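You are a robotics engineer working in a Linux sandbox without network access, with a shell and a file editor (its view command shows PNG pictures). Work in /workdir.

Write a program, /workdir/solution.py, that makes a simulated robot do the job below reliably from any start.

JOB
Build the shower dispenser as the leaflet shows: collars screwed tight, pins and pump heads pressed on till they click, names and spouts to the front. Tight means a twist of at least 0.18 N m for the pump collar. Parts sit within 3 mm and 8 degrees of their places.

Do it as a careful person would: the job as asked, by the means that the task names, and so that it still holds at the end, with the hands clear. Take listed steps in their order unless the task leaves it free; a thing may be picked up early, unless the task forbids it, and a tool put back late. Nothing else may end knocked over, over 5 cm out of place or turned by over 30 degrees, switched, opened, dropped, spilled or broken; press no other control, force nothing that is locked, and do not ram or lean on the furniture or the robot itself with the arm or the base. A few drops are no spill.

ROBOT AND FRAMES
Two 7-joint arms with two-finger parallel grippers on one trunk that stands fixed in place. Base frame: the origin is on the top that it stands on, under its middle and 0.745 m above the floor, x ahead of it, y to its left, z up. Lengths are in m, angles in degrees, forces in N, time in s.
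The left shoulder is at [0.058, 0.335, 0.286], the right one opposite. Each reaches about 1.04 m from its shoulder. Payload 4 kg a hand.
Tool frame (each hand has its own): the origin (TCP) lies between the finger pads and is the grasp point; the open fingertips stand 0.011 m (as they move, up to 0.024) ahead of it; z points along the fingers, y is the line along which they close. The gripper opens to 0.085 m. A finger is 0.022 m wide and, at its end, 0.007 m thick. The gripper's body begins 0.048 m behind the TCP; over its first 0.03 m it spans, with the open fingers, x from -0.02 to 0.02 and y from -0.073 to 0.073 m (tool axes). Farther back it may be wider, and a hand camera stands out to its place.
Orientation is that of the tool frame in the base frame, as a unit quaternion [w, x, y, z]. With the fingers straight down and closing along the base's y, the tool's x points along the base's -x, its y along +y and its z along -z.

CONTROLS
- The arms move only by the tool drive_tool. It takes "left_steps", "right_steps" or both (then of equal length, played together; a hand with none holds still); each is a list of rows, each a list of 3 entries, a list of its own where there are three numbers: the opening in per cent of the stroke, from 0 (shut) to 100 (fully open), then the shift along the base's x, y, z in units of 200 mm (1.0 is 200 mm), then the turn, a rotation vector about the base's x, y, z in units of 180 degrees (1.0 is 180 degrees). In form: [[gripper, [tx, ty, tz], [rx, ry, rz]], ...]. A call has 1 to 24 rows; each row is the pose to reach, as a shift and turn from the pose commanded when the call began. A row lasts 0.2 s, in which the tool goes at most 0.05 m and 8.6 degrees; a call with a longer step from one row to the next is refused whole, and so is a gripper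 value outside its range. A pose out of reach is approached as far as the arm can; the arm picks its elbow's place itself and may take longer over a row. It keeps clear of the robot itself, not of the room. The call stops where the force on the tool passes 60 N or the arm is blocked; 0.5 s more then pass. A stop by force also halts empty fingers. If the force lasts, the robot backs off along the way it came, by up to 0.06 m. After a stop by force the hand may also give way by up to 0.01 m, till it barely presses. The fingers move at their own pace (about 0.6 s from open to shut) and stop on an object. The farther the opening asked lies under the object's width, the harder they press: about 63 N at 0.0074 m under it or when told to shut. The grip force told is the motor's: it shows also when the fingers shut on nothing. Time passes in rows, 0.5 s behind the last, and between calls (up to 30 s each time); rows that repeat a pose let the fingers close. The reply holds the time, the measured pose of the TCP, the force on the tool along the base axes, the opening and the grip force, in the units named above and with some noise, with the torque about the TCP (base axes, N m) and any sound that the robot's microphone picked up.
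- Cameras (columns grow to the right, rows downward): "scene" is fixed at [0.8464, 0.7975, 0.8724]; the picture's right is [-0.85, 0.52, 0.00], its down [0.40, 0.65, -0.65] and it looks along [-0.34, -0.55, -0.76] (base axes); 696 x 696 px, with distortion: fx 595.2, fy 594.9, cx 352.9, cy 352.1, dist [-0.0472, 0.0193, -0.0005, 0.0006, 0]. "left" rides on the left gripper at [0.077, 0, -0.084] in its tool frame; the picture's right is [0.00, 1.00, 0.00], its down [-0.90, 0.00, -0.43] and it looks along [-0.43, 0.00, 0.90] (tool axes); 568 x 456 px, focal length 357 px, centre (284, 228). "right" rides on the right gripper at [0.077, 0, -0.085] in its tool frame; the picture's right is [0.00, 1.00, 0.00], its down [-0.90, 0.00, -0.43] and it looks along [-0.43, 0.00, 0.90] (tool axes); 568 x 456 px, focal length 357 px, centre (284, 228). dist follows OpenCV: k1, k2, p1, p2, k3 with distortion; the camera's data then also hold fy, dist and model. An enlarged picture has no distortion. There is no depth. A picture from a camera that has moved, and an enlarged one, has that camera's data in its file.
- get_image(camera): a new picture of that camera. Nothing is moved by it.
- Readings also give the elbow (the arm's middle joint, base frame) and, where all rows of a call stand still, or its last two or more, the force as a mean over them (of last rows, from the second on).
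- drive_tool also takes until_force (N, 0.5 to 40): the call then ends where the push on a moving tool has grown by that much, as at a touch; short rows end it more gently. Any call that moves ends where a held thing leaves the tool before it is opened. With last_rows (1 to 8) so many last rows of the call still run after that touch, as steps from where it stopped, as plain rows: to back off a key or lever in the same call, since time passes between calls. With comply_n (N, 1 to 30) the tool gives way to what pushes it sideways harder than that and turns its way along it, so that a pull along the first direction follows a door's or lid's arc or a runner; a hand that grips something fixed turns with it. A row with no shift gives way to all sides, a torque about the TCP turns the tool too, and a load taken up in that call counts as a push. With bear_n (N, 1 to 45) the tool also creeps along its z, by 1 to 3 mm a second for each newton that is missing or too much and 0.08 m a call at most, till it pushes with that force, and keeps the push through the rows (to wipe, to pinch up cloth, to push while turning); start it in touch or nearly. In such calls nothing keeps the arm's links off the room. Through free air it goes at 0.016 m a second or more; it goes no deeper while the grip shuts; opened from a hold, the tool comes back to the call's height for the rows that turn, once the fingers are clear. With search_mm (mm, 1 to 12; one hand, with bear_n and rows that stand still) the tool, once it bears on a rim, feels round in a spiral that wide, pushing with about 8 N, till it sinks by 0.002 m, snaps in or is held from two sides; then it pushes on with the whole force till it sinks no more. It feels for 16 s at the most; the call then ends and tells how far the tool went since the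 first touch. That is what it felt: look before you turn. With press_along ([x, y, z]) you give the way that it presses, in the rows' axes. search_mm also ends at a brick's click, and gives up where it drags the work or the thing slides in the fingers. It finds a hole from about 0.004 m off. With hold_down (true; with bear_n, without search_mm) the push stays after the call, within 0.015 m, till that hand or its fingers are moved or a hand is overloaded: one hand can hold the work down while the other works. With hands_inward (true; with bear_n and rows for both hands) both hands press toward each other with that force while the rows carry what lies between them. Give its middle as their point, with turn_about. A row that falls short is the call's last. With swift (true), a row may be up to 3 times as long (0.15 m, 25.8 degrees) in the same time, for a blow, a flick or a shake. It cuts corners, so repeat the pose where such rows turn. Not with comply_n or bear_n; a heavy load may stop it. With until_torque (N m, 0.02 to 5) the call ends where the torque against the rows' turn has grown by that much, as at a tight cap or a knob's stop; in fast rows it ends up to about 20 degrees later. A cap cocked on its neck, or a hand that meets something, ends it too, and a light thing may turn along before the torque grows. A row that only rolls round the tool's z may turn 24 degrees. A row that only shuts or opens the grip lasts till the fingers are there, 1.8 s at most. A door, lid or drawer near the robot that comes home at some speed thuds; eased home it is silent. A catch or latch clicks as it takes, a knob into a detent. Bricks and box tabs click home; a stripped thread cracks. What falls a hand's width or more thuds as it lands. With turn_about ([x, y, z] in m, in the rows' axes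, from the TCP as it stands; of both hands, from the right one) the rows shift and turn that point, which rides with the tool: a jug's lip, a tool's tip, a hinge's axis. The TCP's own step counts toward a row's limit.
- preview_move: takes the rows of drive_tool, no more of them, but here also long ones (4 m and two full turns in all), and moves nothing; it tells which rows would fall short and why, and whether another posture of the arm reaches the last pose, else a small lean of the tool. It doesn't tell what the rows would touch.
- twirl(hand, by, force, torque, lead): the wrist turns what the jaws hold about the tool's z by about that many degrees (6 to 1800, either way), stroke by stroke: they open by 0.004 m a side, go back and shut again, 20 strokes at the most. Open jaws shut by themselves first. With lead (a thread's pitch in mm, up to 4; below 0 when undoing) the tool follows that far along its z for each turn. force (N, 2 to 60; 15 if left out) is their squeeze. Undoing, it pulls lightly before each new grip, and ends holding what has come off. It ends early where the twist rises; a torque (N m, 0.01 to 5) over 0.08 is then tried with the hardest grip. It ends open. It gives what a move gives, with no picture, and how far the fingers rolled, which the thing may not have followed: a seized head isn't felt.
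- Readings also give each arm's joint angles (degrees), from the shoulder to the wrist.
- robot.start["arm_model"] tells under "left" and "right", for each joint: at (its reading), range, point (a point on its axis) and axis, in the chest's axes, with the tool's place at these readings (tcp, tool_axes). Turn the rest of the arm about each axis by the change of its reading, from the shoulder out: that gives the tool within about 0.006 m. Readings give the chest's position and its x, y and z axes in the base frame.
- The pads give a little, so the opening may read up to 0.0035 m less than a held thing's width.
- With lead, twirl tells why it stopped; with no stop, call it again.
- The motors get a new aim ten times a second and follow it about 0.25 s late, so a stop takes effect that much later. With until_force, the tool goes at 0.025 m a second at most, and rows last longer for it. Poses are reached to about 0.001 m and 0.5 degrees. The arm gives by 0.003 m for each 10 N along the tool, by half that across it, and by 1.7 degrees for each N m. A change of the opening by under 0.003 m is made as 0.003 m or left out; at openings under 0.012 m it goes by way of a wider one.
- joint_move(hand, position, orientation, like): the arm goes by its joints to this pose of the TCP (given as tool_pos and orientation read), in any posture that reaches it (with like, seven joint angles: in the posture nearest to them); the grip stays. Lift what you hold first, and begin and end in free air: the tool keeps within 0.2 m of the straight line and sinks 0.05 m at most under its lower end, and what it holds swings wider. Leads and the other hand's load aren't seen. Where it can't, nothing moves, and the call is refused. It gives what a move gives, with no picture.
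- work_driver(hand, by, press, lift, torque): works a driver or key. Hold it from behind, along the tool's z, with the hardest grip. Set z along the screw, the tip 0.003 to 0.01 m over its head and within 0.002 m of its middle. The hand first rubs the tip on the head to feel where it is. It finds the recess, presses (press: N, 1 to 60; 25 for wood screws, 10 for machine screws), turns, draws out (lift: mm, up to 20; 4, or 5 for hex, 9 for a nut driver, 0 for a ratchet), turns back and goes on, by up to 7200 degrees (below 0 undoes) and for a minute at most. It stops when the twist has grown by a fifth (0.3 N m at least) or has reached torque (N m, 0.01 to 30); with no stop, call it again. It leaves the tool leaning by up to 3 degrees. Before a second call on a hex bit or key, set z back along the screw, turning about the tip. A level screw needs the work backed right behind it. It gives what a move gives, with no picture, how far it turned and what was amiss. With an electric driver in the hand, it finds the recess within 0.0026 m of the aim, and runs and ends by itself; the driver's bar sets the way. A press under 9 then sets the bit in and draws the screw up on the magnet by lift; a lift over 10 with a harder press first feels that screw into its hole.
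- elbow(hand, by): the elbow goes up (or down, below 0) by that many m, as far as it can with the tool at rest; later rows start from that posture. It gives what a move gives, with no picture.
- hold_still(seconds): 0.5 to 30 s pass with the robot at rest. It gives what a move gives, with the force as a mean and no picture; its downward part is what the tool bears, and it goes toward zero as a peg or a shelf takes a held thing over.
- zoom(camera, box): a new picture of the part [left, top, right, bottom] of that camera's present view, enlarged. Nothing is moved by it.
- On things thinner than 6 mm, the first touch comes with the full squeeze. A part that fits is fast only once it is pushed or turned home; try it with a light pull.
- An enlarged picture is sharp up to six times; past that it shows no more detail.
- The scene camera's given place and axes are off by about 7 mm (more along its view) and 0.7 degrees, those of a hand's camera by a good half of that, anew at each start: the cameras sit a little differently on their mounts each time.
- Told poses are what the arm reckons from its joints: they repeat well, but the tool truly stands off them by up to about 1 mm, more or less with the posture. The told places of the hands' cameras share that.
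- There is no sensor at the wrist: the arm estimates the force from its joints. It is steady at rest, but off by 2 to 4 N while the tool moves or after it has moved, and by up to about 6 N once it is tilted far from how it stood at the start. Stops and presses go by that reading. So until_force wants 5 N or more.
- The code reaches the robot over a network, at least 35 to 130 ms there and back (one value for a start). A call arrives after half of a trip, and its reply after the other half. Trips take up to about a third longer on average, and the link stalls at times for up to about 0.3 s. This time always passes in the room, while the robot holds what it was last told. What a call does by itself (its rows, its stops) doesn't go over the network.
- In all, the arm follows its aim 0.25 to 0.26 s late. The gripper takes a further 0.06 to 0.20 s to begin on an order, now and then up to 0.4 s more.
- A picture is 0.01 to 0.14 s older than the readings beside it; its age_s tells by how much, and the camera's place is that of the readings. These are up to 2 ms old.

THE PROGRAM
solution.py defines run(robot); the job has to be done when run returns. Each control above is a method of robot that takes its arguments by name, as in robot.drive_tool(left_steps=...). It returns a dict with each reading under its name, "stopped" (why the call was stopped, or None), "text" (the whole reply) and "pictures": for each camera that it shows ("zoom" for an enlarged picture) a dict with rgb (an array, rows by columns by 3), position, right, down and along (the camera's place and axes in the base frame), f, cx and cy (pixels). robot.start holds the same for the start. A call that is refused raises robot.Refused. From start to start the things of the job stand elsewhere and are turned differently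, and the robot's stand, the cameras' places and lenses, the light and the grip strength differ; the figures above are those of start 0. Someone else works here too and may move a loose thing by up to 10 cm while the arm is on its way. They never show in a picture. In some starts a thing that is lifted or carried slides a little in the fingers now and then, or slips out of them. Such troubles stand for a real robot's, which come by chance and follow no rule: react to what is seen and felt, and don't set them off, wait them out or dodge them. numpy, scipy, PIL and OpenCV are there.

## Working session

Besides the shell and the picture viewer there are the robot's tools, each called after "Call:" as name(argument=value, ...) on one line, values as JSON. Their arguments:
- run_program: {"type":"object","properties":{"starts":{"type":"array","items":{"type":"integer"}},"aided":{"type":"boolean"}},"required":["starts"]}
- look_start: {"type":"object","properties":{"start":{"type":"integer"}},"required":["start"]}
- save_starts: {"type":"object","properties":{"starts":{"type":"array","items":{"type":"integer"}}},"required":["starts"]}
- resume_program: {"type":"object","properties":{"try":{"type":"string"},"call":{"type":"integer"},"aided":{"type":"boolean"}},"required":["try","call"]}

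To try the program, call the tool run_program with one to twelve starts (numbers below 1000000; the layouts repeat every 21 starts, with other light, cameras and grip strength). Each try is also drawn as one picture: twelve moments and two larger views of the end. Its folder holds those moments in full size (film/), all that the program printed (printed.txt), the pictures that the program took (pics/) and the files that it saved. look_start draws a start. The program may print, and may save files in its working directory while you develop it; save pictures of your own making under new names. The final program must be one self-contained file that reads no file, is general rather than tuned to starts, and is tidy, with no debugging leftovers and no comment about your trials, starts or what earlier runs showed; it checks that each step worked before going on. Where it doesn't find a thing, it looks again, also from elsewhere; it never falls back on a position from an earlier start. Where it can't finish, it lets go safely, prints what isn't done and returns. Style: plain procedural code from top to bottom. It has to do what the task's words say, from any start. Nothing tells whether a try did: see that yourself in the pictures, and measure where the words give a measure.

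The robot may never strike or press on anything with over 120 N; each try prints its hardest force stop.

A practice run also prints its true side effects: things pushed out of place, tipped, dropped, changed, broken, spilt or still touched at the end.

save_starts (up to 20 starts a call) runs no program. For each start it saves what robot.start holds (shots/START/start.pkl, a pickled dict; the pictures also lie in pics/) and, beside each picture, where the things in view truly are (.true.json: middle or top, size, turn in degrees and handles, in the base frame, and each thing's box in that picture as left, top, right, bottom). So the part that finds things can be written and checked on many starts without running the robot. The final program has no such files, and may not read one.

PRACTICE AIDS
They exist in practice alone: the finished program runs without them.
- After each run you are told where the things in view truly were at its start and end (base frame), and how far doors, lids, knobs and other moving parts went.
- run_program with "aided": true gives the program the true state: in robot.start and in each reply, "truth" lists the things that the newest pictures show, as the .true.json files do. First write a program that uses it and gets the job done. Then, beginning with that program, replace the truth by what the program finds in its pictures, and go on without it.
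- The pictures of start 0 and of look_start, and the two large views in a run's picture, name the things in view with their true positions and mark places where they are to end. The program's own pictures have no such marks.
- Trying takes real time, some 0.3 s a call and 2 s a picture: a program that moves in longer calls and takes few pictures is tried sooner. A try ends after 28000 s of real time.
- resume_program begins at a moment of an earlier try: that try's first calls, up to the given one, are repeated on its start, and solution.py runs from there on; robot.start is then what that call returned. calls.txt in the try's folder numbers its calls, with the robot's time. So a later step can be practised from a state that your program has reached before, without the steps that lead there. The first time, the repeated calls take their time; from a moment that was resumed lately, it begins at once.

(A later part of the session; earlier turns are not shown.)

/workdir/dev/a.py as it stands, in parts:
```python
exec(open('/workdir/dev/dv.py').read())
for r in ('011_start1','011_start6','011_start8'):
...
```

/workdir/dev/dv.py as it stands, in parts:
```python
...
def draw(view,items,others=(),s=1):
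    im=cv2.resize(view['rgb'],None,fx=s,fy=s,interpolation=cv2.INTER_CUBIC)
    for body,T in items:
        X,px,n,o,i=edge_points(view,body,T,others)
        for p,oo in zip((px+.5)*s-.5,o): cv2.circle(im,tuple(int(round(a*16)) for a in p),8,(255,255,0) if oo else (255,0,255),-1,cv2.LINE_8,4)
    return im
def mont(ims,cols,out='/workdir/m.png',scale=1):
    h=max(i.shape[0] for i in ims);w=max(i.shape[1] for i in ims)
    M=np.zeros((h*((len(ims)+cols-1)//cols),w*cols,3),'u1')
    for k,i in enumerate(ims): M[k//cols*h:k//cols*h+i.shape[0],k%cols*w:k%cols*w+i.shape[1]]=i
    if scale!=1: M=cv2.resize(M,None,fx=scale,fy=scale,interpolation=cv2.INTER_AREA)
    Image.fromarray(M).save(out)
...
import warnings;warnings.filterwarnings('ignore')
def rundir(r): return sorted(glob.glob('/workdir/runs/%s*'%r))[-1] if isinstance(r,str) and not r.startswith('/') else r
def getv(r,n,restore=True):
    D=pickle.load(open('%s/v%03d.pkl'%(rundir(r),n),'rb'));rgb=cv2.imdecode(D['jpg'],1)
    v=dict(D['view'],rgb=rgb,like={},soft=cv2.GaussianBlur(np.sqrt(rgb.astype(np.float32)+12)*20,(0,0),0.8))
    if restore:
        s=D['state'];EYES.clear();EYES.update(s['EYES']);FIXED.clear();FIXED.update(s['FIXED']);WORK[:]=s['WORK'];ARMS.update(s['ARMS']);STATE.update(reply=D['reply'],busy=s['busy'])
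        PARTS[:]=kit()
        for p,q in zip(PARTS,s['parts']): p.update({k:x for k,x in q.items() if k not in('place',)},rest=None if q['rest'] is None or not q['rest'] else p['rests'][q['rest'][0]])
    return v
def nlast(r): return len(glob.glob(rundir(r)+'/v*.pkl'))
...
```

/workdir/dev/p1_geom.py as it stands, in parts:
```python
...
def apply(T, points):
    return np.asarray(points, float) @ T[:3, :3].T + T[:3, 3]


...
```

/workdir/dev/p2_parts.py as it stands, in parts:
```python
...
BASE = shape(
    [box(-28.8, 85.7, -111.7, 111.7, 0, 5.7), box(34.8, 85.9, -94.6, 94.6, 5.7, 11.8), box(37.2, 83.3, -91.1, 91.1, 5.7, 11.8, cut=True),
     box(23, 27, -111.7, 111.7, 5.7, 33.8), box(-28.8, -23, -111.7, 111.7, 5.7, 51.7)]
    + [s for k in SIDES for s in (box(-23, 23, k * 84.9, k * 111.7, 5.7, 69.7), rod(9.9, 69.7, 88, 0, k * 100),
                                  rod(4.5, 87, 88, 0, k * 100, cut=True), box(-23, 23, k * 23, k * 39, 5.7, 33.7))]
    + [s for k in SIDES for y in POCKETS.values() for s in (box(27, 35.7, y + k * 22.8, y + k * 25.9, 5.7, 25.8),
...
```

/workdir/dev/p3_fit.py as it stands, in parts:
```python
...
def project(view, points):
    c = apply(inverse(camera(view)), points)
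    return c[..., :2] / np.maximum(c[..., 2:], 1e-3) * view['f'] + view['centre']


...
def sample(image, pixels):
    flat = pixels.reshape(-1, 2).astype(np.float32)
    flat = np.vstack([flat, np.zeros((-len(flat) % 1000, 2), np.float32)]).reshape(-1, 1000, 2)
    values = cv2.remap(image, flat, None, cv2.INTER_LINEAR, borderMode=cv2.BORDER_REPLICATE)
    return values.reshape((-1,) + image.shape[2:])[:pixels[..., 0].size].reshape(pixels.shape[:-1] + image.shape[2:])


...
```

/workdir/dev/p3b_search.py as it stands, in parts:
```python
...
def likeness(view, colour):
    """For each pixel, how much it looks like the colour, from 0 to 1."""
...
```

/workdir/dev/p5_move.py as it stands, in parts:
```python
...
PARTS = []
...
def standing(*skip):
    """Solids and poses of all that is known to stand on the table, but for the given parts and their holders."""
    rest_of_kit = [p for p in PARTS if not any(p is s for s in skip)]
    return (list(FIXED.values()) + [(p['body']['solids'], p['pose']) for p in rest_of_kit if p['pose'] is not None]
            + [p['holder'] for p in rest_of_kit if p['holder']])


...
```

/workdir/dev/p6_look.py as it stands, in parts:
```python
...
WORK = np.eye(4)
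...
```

```bash
cd /workdir; cat > dev/ov.py <<'EOF'
# ov.py run:view[:zoomscale] ... -> montage with the known parts drawn (state as of the NEXT view if there is one)
exec(open('/workdir/dev/dv.py').read())
ims=[];raw='raw' in sys.argv;cols=int(([a[1:] for a in sys.argv if a[0]=='c' and a[1:].isdigit()]+[3])[0]);sc=float(([a[1:] for a in sys.argv if a[0]=='s' and a[1].isdigit()]+[1])[0])
for a in sys.argv[1:]:
    if ':' not in a: continue
    r,ks=a.split(':')
    for k in ks.split(','):
        k=int(k);k=k if k>0 else nlast(r)+k+1
        v=getv(r,k)
        if k<nlast(r): getv(r,k+1)
        items=[(p['body'],p['pose']) for p in PARTS if p['pose'] is not None]+[(BASE,WORK)]
        im=v['rgb'].copy() if raw else draw(v,items,[x for x in standing()])
        cv2.putText(im,'%s #%d'%(r[-7:],k),(4,14),0,.45,(255,0,0),1);ims.append(im)
mont(ims,min(cols,len(ims)),scale=sc)
EOF
python dev/ov.py 012_start1:-1 012_start6:-1 012_start8:-1 012_start13:-1 c2; grep -h "recog" runs/012_start*/log.txt | awk '{k=$5; if($6~/name|bottle|grid|trough|bar|pin/)k=$6; sub(/.*-> \(/,""); split($0,a,","); printf "%s:%s:%s ",k,a[1],a[2]}'; grep "orange name" runs/012_start6/log.txt
```

```text
  56   46.7   seek orange name plate scene arr(21, 3) -> False cpu0.3
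  58   46.7    refine scene orange name plate way1 W[ -22.  -463.5   -9.5  -22.6   90.     0. ] ((({round:False,lo:[ -28.8 -111.7    0. ],hi:[ 85.7 111.7   5.7],fillet:0.00,cut:False,edges:True},{round:False,lo:[ 34.8 -94.6   5.7],hi:[85.9 94.6 11.8],fillet:0.00,cut:False,edges:True},{round:False,lo:[ 37.2 -91.1   5.7],hi:[83.3 91.1 11.8],fillet:0.00,cut:True,edges:True},{round:False,lo:[  23.  -111.7    5.7],hi:[ 27.  111.7  33.8],fillet:0.00,cut:False,edges:True},{round:False,lo:[ -28.8 -111.7    5.7],hi:[-23.  111.7  51.7],fillet:0.00,cut:False,edges:True},{round:False,lo:[ -23.  -111.7    5.7],hi:[ 23.  -84.9  69.7],fillet:0.00,cut:False,edges:True}),W[0. 0. 0. 0. 0. 0.]),(({round:False,lo:[ -75. -385.  -12.],hi:[215. 385.   0.],fillet:0.00,cut:False,edges:True}),W[-5.3  5.8 -0.   0.  -0.   0. ]),(({round:False,lo:[ -14. -214.   -5.],hi:[  3. 214. 302.],fillet:0.00,cut:False,edges:True}),W[-132.9  -66.7  -12.     0.   -30.     2. ]),(({round:False,lo:[-22. -90.   0.],hi:[22. 90.  3.],fillet:0.00,cut:False,edges:True},{round:False,lo:[-22. -90.   3.],hi:[-19.  90.  16.],fillet:0.00,cut:False,edges:True},{round:False,lo:[-19. -90.   3.],hi:[ 19. -87.  16.],fillet:0.00,cut:False,edges:True},{round:False,lo:[ 19. -90.   3.],hi:[22. 90. 16.],fillet:0.00,cut:False,edges:True},{round:False,lo:[-19.  87.   3.],hi:[19. 90. 16.],fillet:0.00,cut:False,edges:True}),W[  33.2 -260.3   -0.    -0.    -0.  -180. ]),(({round:False,lo:[-18. -86.  18.],hi:[18.  86.  20.8],fillet:0.00,cut:False,edges:True},{round:False,lo:[-18. -86.   0.],hi:[-15.  86.  18.],fillet:0.00,cut:False,edges:True},{round:False,lo:[ 15. -86.   0.],hi:[18. 86. 18.],fillet:0.00,cut:False,edges:True},{round:False,lo:[-15.2 -83.3  18. ],hi:[ 15.2 -76.7  20.8],fillet:0.00,cut:True,edges:True},{round:False,lo:[-15.2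 -73.3  18. ],hi:[ 15.2 -66.7  20.8],fillet:0.00,cut:True,edges:True},{round:False,lo:[-15.2 -63.3  18. ],hi:[ 15.2 -56.7  20.8],fillet:0.00,cut:True,edges:True}),W[ 107.1 -260.3    0.1   -0.     0.1 -179.9]),(({round:False,lo:[ -2.5 -22.    0. ],hi:[ 2.5 22.  30. ],fillet:0.80,cut:False,edges:True}),W[ 170.3 -339.3   -0.     0.     0.1    0. ])) -> (0.14,W[ -24.7 -466.6   -9.5 -146.7   90.  -122.8]) cpu0.1
  58   46.7    refine scene orange name plate way2 W[ -35.6 -495.6  -12.     0.     0.    52.6] ((({round:False,lo:[ -28.8 -111.7    0. ],hi:[ 85.7 111.7   5.7],fillet:0.00,cut:False,edges:True},{round:False,lo:[ 34.8 -94.6   5.7],hi:[85.9 94.6 11.8],fillet:0.00,cut:False,edges:True},{round:False,lo:[ 37.2 -91.1   5.7],hi:[83.3 91.1 11.8],fillet:0.00,cut:True,edges:True},{round:False,lo:[  23.  -111.7    5.7],hi:[ 27.  111.7  33.8],fillet:0.00,cut:False,edges:True},{round:False,lo:[ -28.8 -111.7    5.7],hi:[-23.  111.7  51.7],fillet:0.00,cut:False,edges:True},{round:False,lo:[ -23.  -111.7    5.7],hi:[ 23.  -84.9  69.7],fillet:0.00,cut:False,edges:True}),W[0. 0. 0. 0. 0. 0.]),(({round:False,lo:[ -75. -385.  -12.],hi:[215. 385.   0.],fillet:0.00,cut:False,edges:True}),W[-5.3  5.8 -0.   0.  -0.   0. ]),(({round:False,lo:[ -14. -214.   -5.],hi:[  3. 214. 302.],fillet:0.00,cut:False,edges:True}),W[-132.9  -66.7  -12.     0.   -30.     2. ]),(({round:False,lo:[-22. -90.   0.],hi:[22. 90.  3.],fillet:0.00,cut:False,edges:True},{round:False,lo:[-22. -90.   3.],hi:[-19.  90.  16.],fillet:0.00,cut:False,edges:True},{round:False,lo:[-19. -90.   3.],hi:[ 19. -87.  16.],fillet:0.00,cut:False,edges:True},{round:False,lo:[ 19. -90.   3.],hi:[22. 90. 16.],fillet:0.00,cut:False,edges:True},{round:False,lo:[-19.  87.   3.],hi:[19. 90. 16.],fillet:0.00,cut:False,edges:True}),W[  33.2 -260.3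   -0.    -0.    -0.  -180. ]),(({round:False,lo:[-18. -86.  18.],hi:[18.  86.  20.8],fillet:0.00,cut:False,edges:True},{round:False,lo:[-18. -86.   0.],hi:[-15.  86.  18.],fillet:0.00,cut:False,edges:True},{round:False,lo:[ 15. -86.   0.],hi:[18. 86. 18.],fillet:0.00,cut:False,edges:True},{round:False,lo:[-15.2 -83.3  18. ],hi:[ 15.2 -76.7  20.8],fillet:0.00,cut:True,edges:True},{round:False,lo:[-15.2 -73.3  18. ],hi:[ 15.2 -66.7  20.8],fillet:0.00,cut:True,edges:True},{round:False,lo:[-15.2 -63.3  18. ],hi:[ 15.2 -56.7  20.8],fillet:0.00,cut:True,edges:True}),W[ 107.1 -260.3    0.1   -0.     0.1 -179.9]),(({round:False,lo:[ -2.5 -22.    0. ],hi:[ 2.5 22.  30. ],fillet:0.80,cut:False,edges:True}),W[ 170.3 -339.3   -0.     0.     0.1    0. ])) -> (0.01,W[ -31.8 -492.3  -12.    -0.     0.    44. ]) cpu0.1
  58   46.7    refine scene orange name plate way2 W[ -34.5 -495.5  -12.     0.     0.  -127.4] ((({round:False,lo:[ -28.8 -111.7    0. ],hi:[ 85.7 111.7   5.7],fillet:0.00,cut:False,edges:True},{round:False,lo:[ 34.8 -94.6   5.7],hi:[85.9 94.6 11.8],fillet:0.00,cut:False,edges:True},{round:False,lo:[ 37.2 -91.1   5.7],hi:[83.3 91.1 11.8],fillet:0.00,cut:True,edges:True},{round:False,lo:[  23.  -111.7    5.7],hi:[ 27.  111.7  33.8],fillet:0.00,cut:False,edges:True},{round:False,lo:[ -28.8 -111.7    5.7],hi:[-23.  111.7  51.7],fillet:0.00,cut:False,edges:True},{round:False,lo:[ -23.  -111.7    5.7],hi:[ 23.  -84.9  69.7],fillet:0.00,cut:False,edges:True}),W[0. 0. 0. 0. 0. 0.]),(({round:False,lo:[ -75. -385.  -12.],hi:[215. 385.   0.],fillet:0.00,cut:False,edges:True}),W[-5.3  5.8 -0.   0.  -0.   0. ]),(({round:False,lo:[ -14. -214.   -5.],hi:[  3. 214. 302.],fillet:0.00,cut:False,edges:True}),W[-132.9  -66.7  -12.     0.   -30.     2. ]),(({round:False,lo:[-22. -90.   0.],hi:[22.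 90.  3.],fillet:0.00,cut:False,edges:True},{round:False,lo:[-22. -90.   3.],hi:[-19.  90.  16.],fillet:0.00,cut:False,edges:True},{round:False,lo:[-19. -90.   3.],hi:[ 19. -87.  16.],fillet:0.00,cut:False,edges:True},{round:False,lo:[ 19. -90.   3.],hi:[22. 90. 16.],fillet:0.00,cut:False,edges:True},{round:False,lo:[-19.  87.   3.],hi:[19. 90. 16.],fillet:0.00,cut:False,edges:True}),W[  33.2 -260.3   -0.    -0.    -0.  -180. ]),(({round:False,lo:[-18. -86.  18.],hi:[18.  86.  20.8],fillet:0.00,cut:False,edges:True},{round:False,lo:[-18. -86.   0.],hi:[-15.  86.  18.],fillet:0.00,cut:False,edges:True},{round:False,lo:[ 15. -86.   0.],hi:[18. 86. 18.],fillet:0.00,cut:False,edges:True},{round:False,lo:[-15.2 -83.3  18. ],hi:[ 15.2 -76.7  20.8],fillet:0.00,cut:True,edges:True},{round:False,lo:[-15.2 -73.3  18. ],hi:[ 15.2 -66.7  20.8],fillet:0.00,cut:True,edges:True},{round:False,lo:[-15.2 -63.3  18. ],hi:[ 15.2 -56.7  20.8],fillet:0.00,cut:True,edges:True}),W[ 107.1 -260.3    0.1   -0.     0.1 -179.9]),(({round:False,lo:[ -2.5 -22.    0. ],hi:[ 2.5 22.  30. ],fillet:0.80,cut:False,edges:True}),W[ 170.3 -339.3   -0.     0.     0.1    0. ])) -> (0.00,W[ -31.7 -492.6  -12.     0.    -0.  -131.6]) cpu0.1
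  58   46.7   seek orange name plate scene arr(45, 3) -> False cpu1.0
  58   46.7  survey (drip trough,drip grid,green name plate,orange name plate,blue name plate,green bottle) -> None cpu45.0
  58   46.7  orange name plate None [] False
```

View /workdir/m.png

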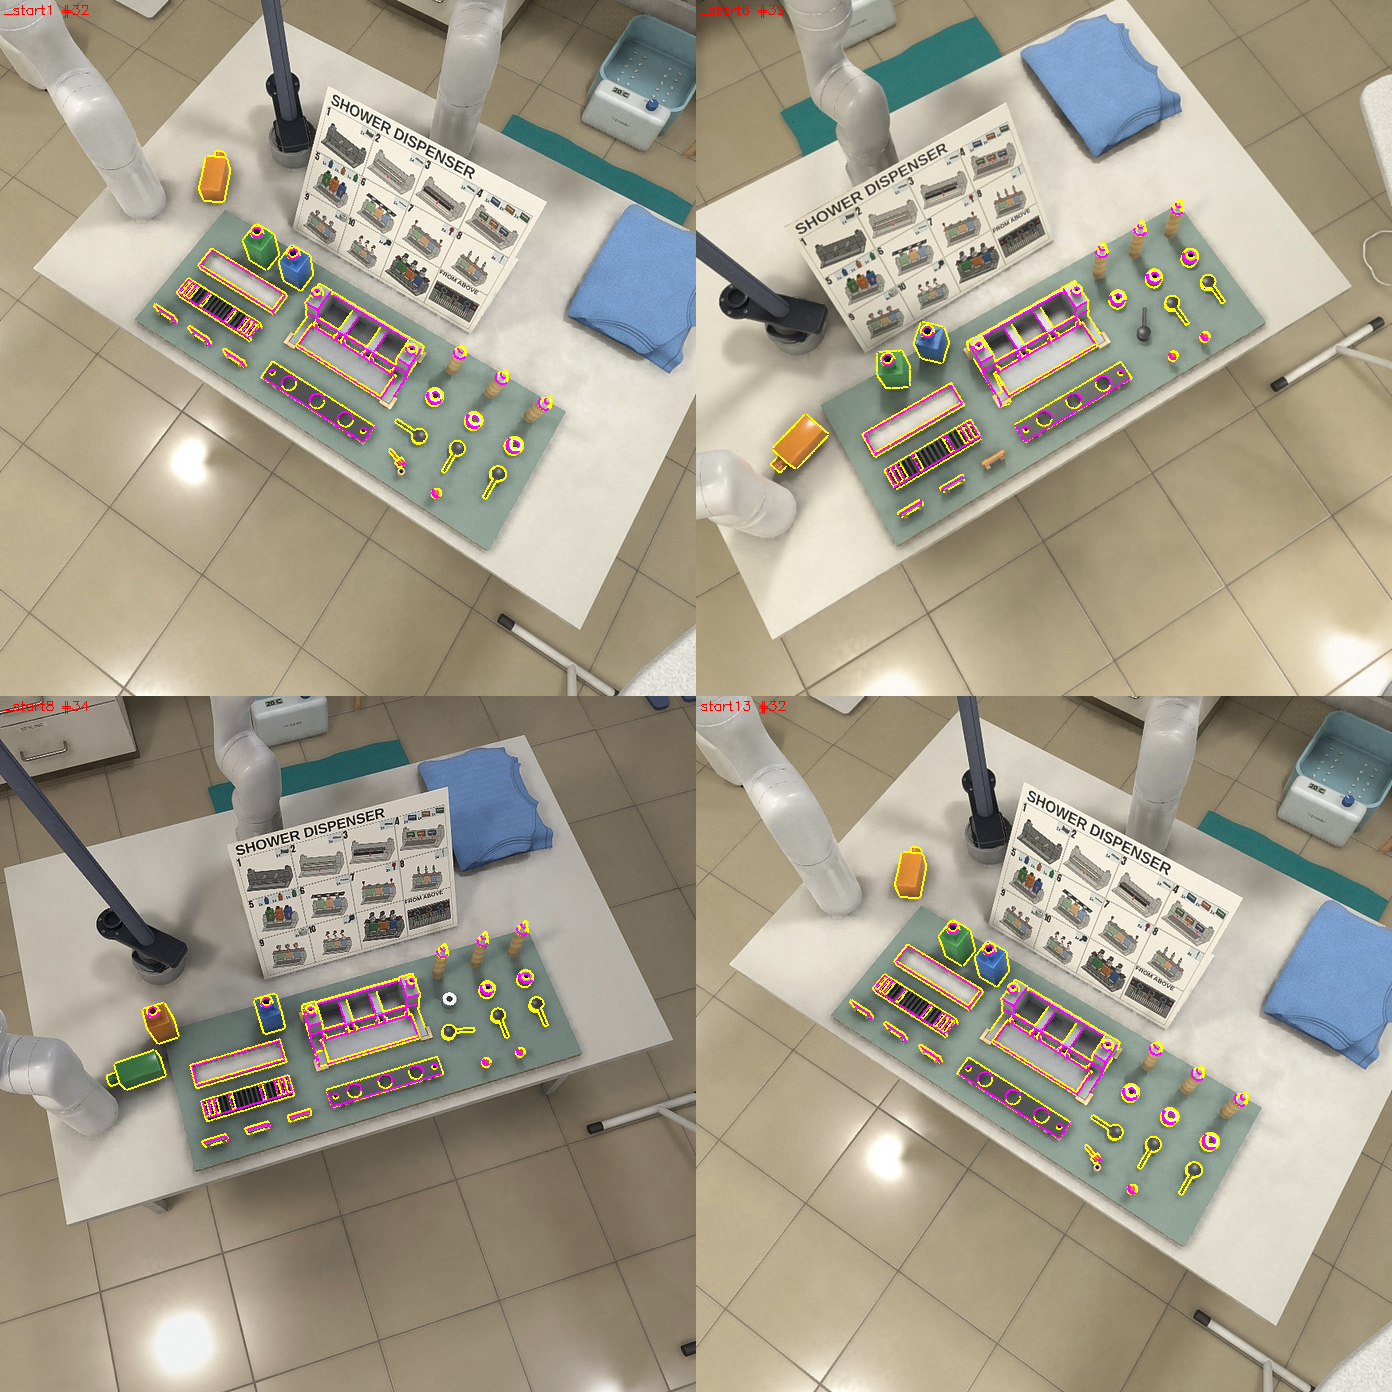

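```bash
cd /workdir; grep -n "_trace(_n)" dev/x0.py; sed -i "s#return sorted(glob.glob('/workdir/runs/%s\*'%r))\[-1\]#return '/workdir/runs/'+r#" dev/dv.py; grep -n "def rundir" dev/dv.py
cat > dev/a.py <<'EOF'
exec(open('/workdir/dev/dv.py').read())
v=getv('012_start6',11)
ims=[v['rgb']]+[cv2.cvtColor((likeness(v,c)*255).astype('u1'),cv2.COLOR_GRAY2RGB) for c in('black','orange','chrome')]
mont([i[130:600] for i in ims],2)
px=project(v,apply(WORK,[[170,-175,29],[172.5,-175,20],[170,-165,29],[175,-160,9]]));print(sample(v['rgb'].astype('f4'),px))
EOF
python dev/a.py; grep "head of the blue" runs/012_start6/log.txt | sed 's/(((.*)) ->/->/' | cut -c1-170 | head -20
```

```text
56:def rundir(r): return '/workdir/runs/'+r if isinstance(r,str) and not r.startswith('/') else r
[[239.57 179.91 107.46]
 [187.05 152.14 115.47]
 [238.83 176.46 104.67]
 [156.56 123.42  80.78]]
  42   46.7    refine scene head of the blue bottle way0 W[  27.8  341.6    0.     0.     0.  -179.9] -> (0.72,W[ 29.  340.9   0.   -0.   -0.  178.7]) cpu0.1
  43   46.7    refine scene head of the blue bottle way0 W[  28.7  342.5    0.     0.     0.  -179.9] -> (0.45,W[  27.8  342.6   -0.     0.    -0.  -176.9]) cpu0.1
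  43   46.7    refine scene head of the blue bottle way1 W[  26.7  344.9   18.3 -180.     0.   172.6] -> (0.33,W[  25.7  344.5   18.3 -180.     0.   172.1]) cpu0.1
  43   46.7    refine scene head of the blue bottle way2 W[  28.9  332.6   13.    90.     0.  -172.4] -> (0.48,W[  30.1  331.9   13.    90.    -0.  -173.7]) cpu0.0
  43   46.7    refine scene head of the blue bottle way3 W[  28.4  351.7   13.   -90.     0.  -179.9] -> (0.47,W[ 29.1 351.7  13.  -90.    0.  176.1]) cpu0.0
  43   46.7    refine scene head of the blue bottle way0 W[  19.  -335.     0.     0.     0.    90.1] -> (0.74,W[  22.1 -334.4    0.    -0.     0.    94.7]) cpu0.0
  44   46.7    refine scene head of the blue bottle way0 W[  22.7 -335.     0.     0.     0.    97.6] -> (0.30,W[  23.3 -337.7   -0.     0.     0.    98. ]) cpu0.0
  44   46.7    refine scene head of the blue bottle way1 W[  19.7 -335.2   18.3  180.     0.    97.6] -> (0.18,W[  23.7 -335.    18.3 -180.     0.    90.4]) cpu0.0
  44   46.7    refine scene head of the blue bottle way2 W[   6.9 -336.3   13.    90.     0.    97.6] -> (0.10,W[   3.7 -337.2   13.    90.     0.    99.1]) cpu0.0
  44   46.7    refine scene head of the blue bottle way3 W[  32.5 -334.8   13.   -90.     0.    90.1] -> (0.15,W[  31.1 -335.6   13.   -90.    -0.    91.3]) cpu0.1
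  44   46.7    refine scene head of the blue bottle way0 W[  19.  -184.1    0.     0.     0.   -89.9] -> (0.71,W[  21.9 -185.5   -0.     0.     0.   -94.5]) cpu0.1
  45   46.7    refine scene head of the blue bottle way0 W[  22.6 -184.1    0.     0.     0.   -97.4] -> (0.32,W[  23.3 -183.1   -0.    -0.     0.   -97.8]) cpu0.1
  45   46.7    refine scene head of the blue bottle way1 W[  17.  -184.9   18.3 -180.     0.   -89.9] -> (0.00,W[  12.9 -184.8   18.3 -180.    -0.   -87.9]) cpu0.1
  45   46.7    refine scene head of the blue bottle way2 W[  33.3 -185.1   13.    90.     0.   -89.9] -> (0.30,W[  31.2 -184.6   13.    90.    -0.   -91.2]) cpu0.1
  45   46.7    refine scene head of the blue bottle way3 W[   6.9 -184.6   13.   -90.    -0.   -97.4] -> (0.22,W[   3.6 -184.    13.   -90.    -0.   -94.5]) cpu0.1
  45   46.7    refine scene head of the blue bottle way1 W[ 42.4  91.4  18.3 180.    0.    0.1] -> (0.38,W[  42.5   90.3   18.3 -180.    -0.    -0.4]) cpu0.1
  45   46.7    refine scene head of the blue bottle way2 W[239.1 -81.3  13.   90.    0.  -97.4] -> (0.25,W[240.5 -80.   13.   89.9  -0.  -93.5]) cpu0.1
  45   46.7    refine scene head of the blue bottle way2 W[239.1 319.8  13.   90.    0.  -97.4] -> (0.34,W[240.5 322.4  13.   89.9  -0.  -93.7]) cpu0.0
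  45   46.7    refine scene head of the blue bottle way2 W[204.6 200.5  13.   90.    0.   90.1] -> (0.69,W[203.6 204.2  13.   90.1   0.   88.4]) cpu0.1
  46   46.7    refine scene head of the blue bottle way0 W[208.9 207.5   0.    0.    0.  -74.9] -> (0.27,W[208.  206.9   0.   -0.   -0.  -76.8]) cpu0.1
```

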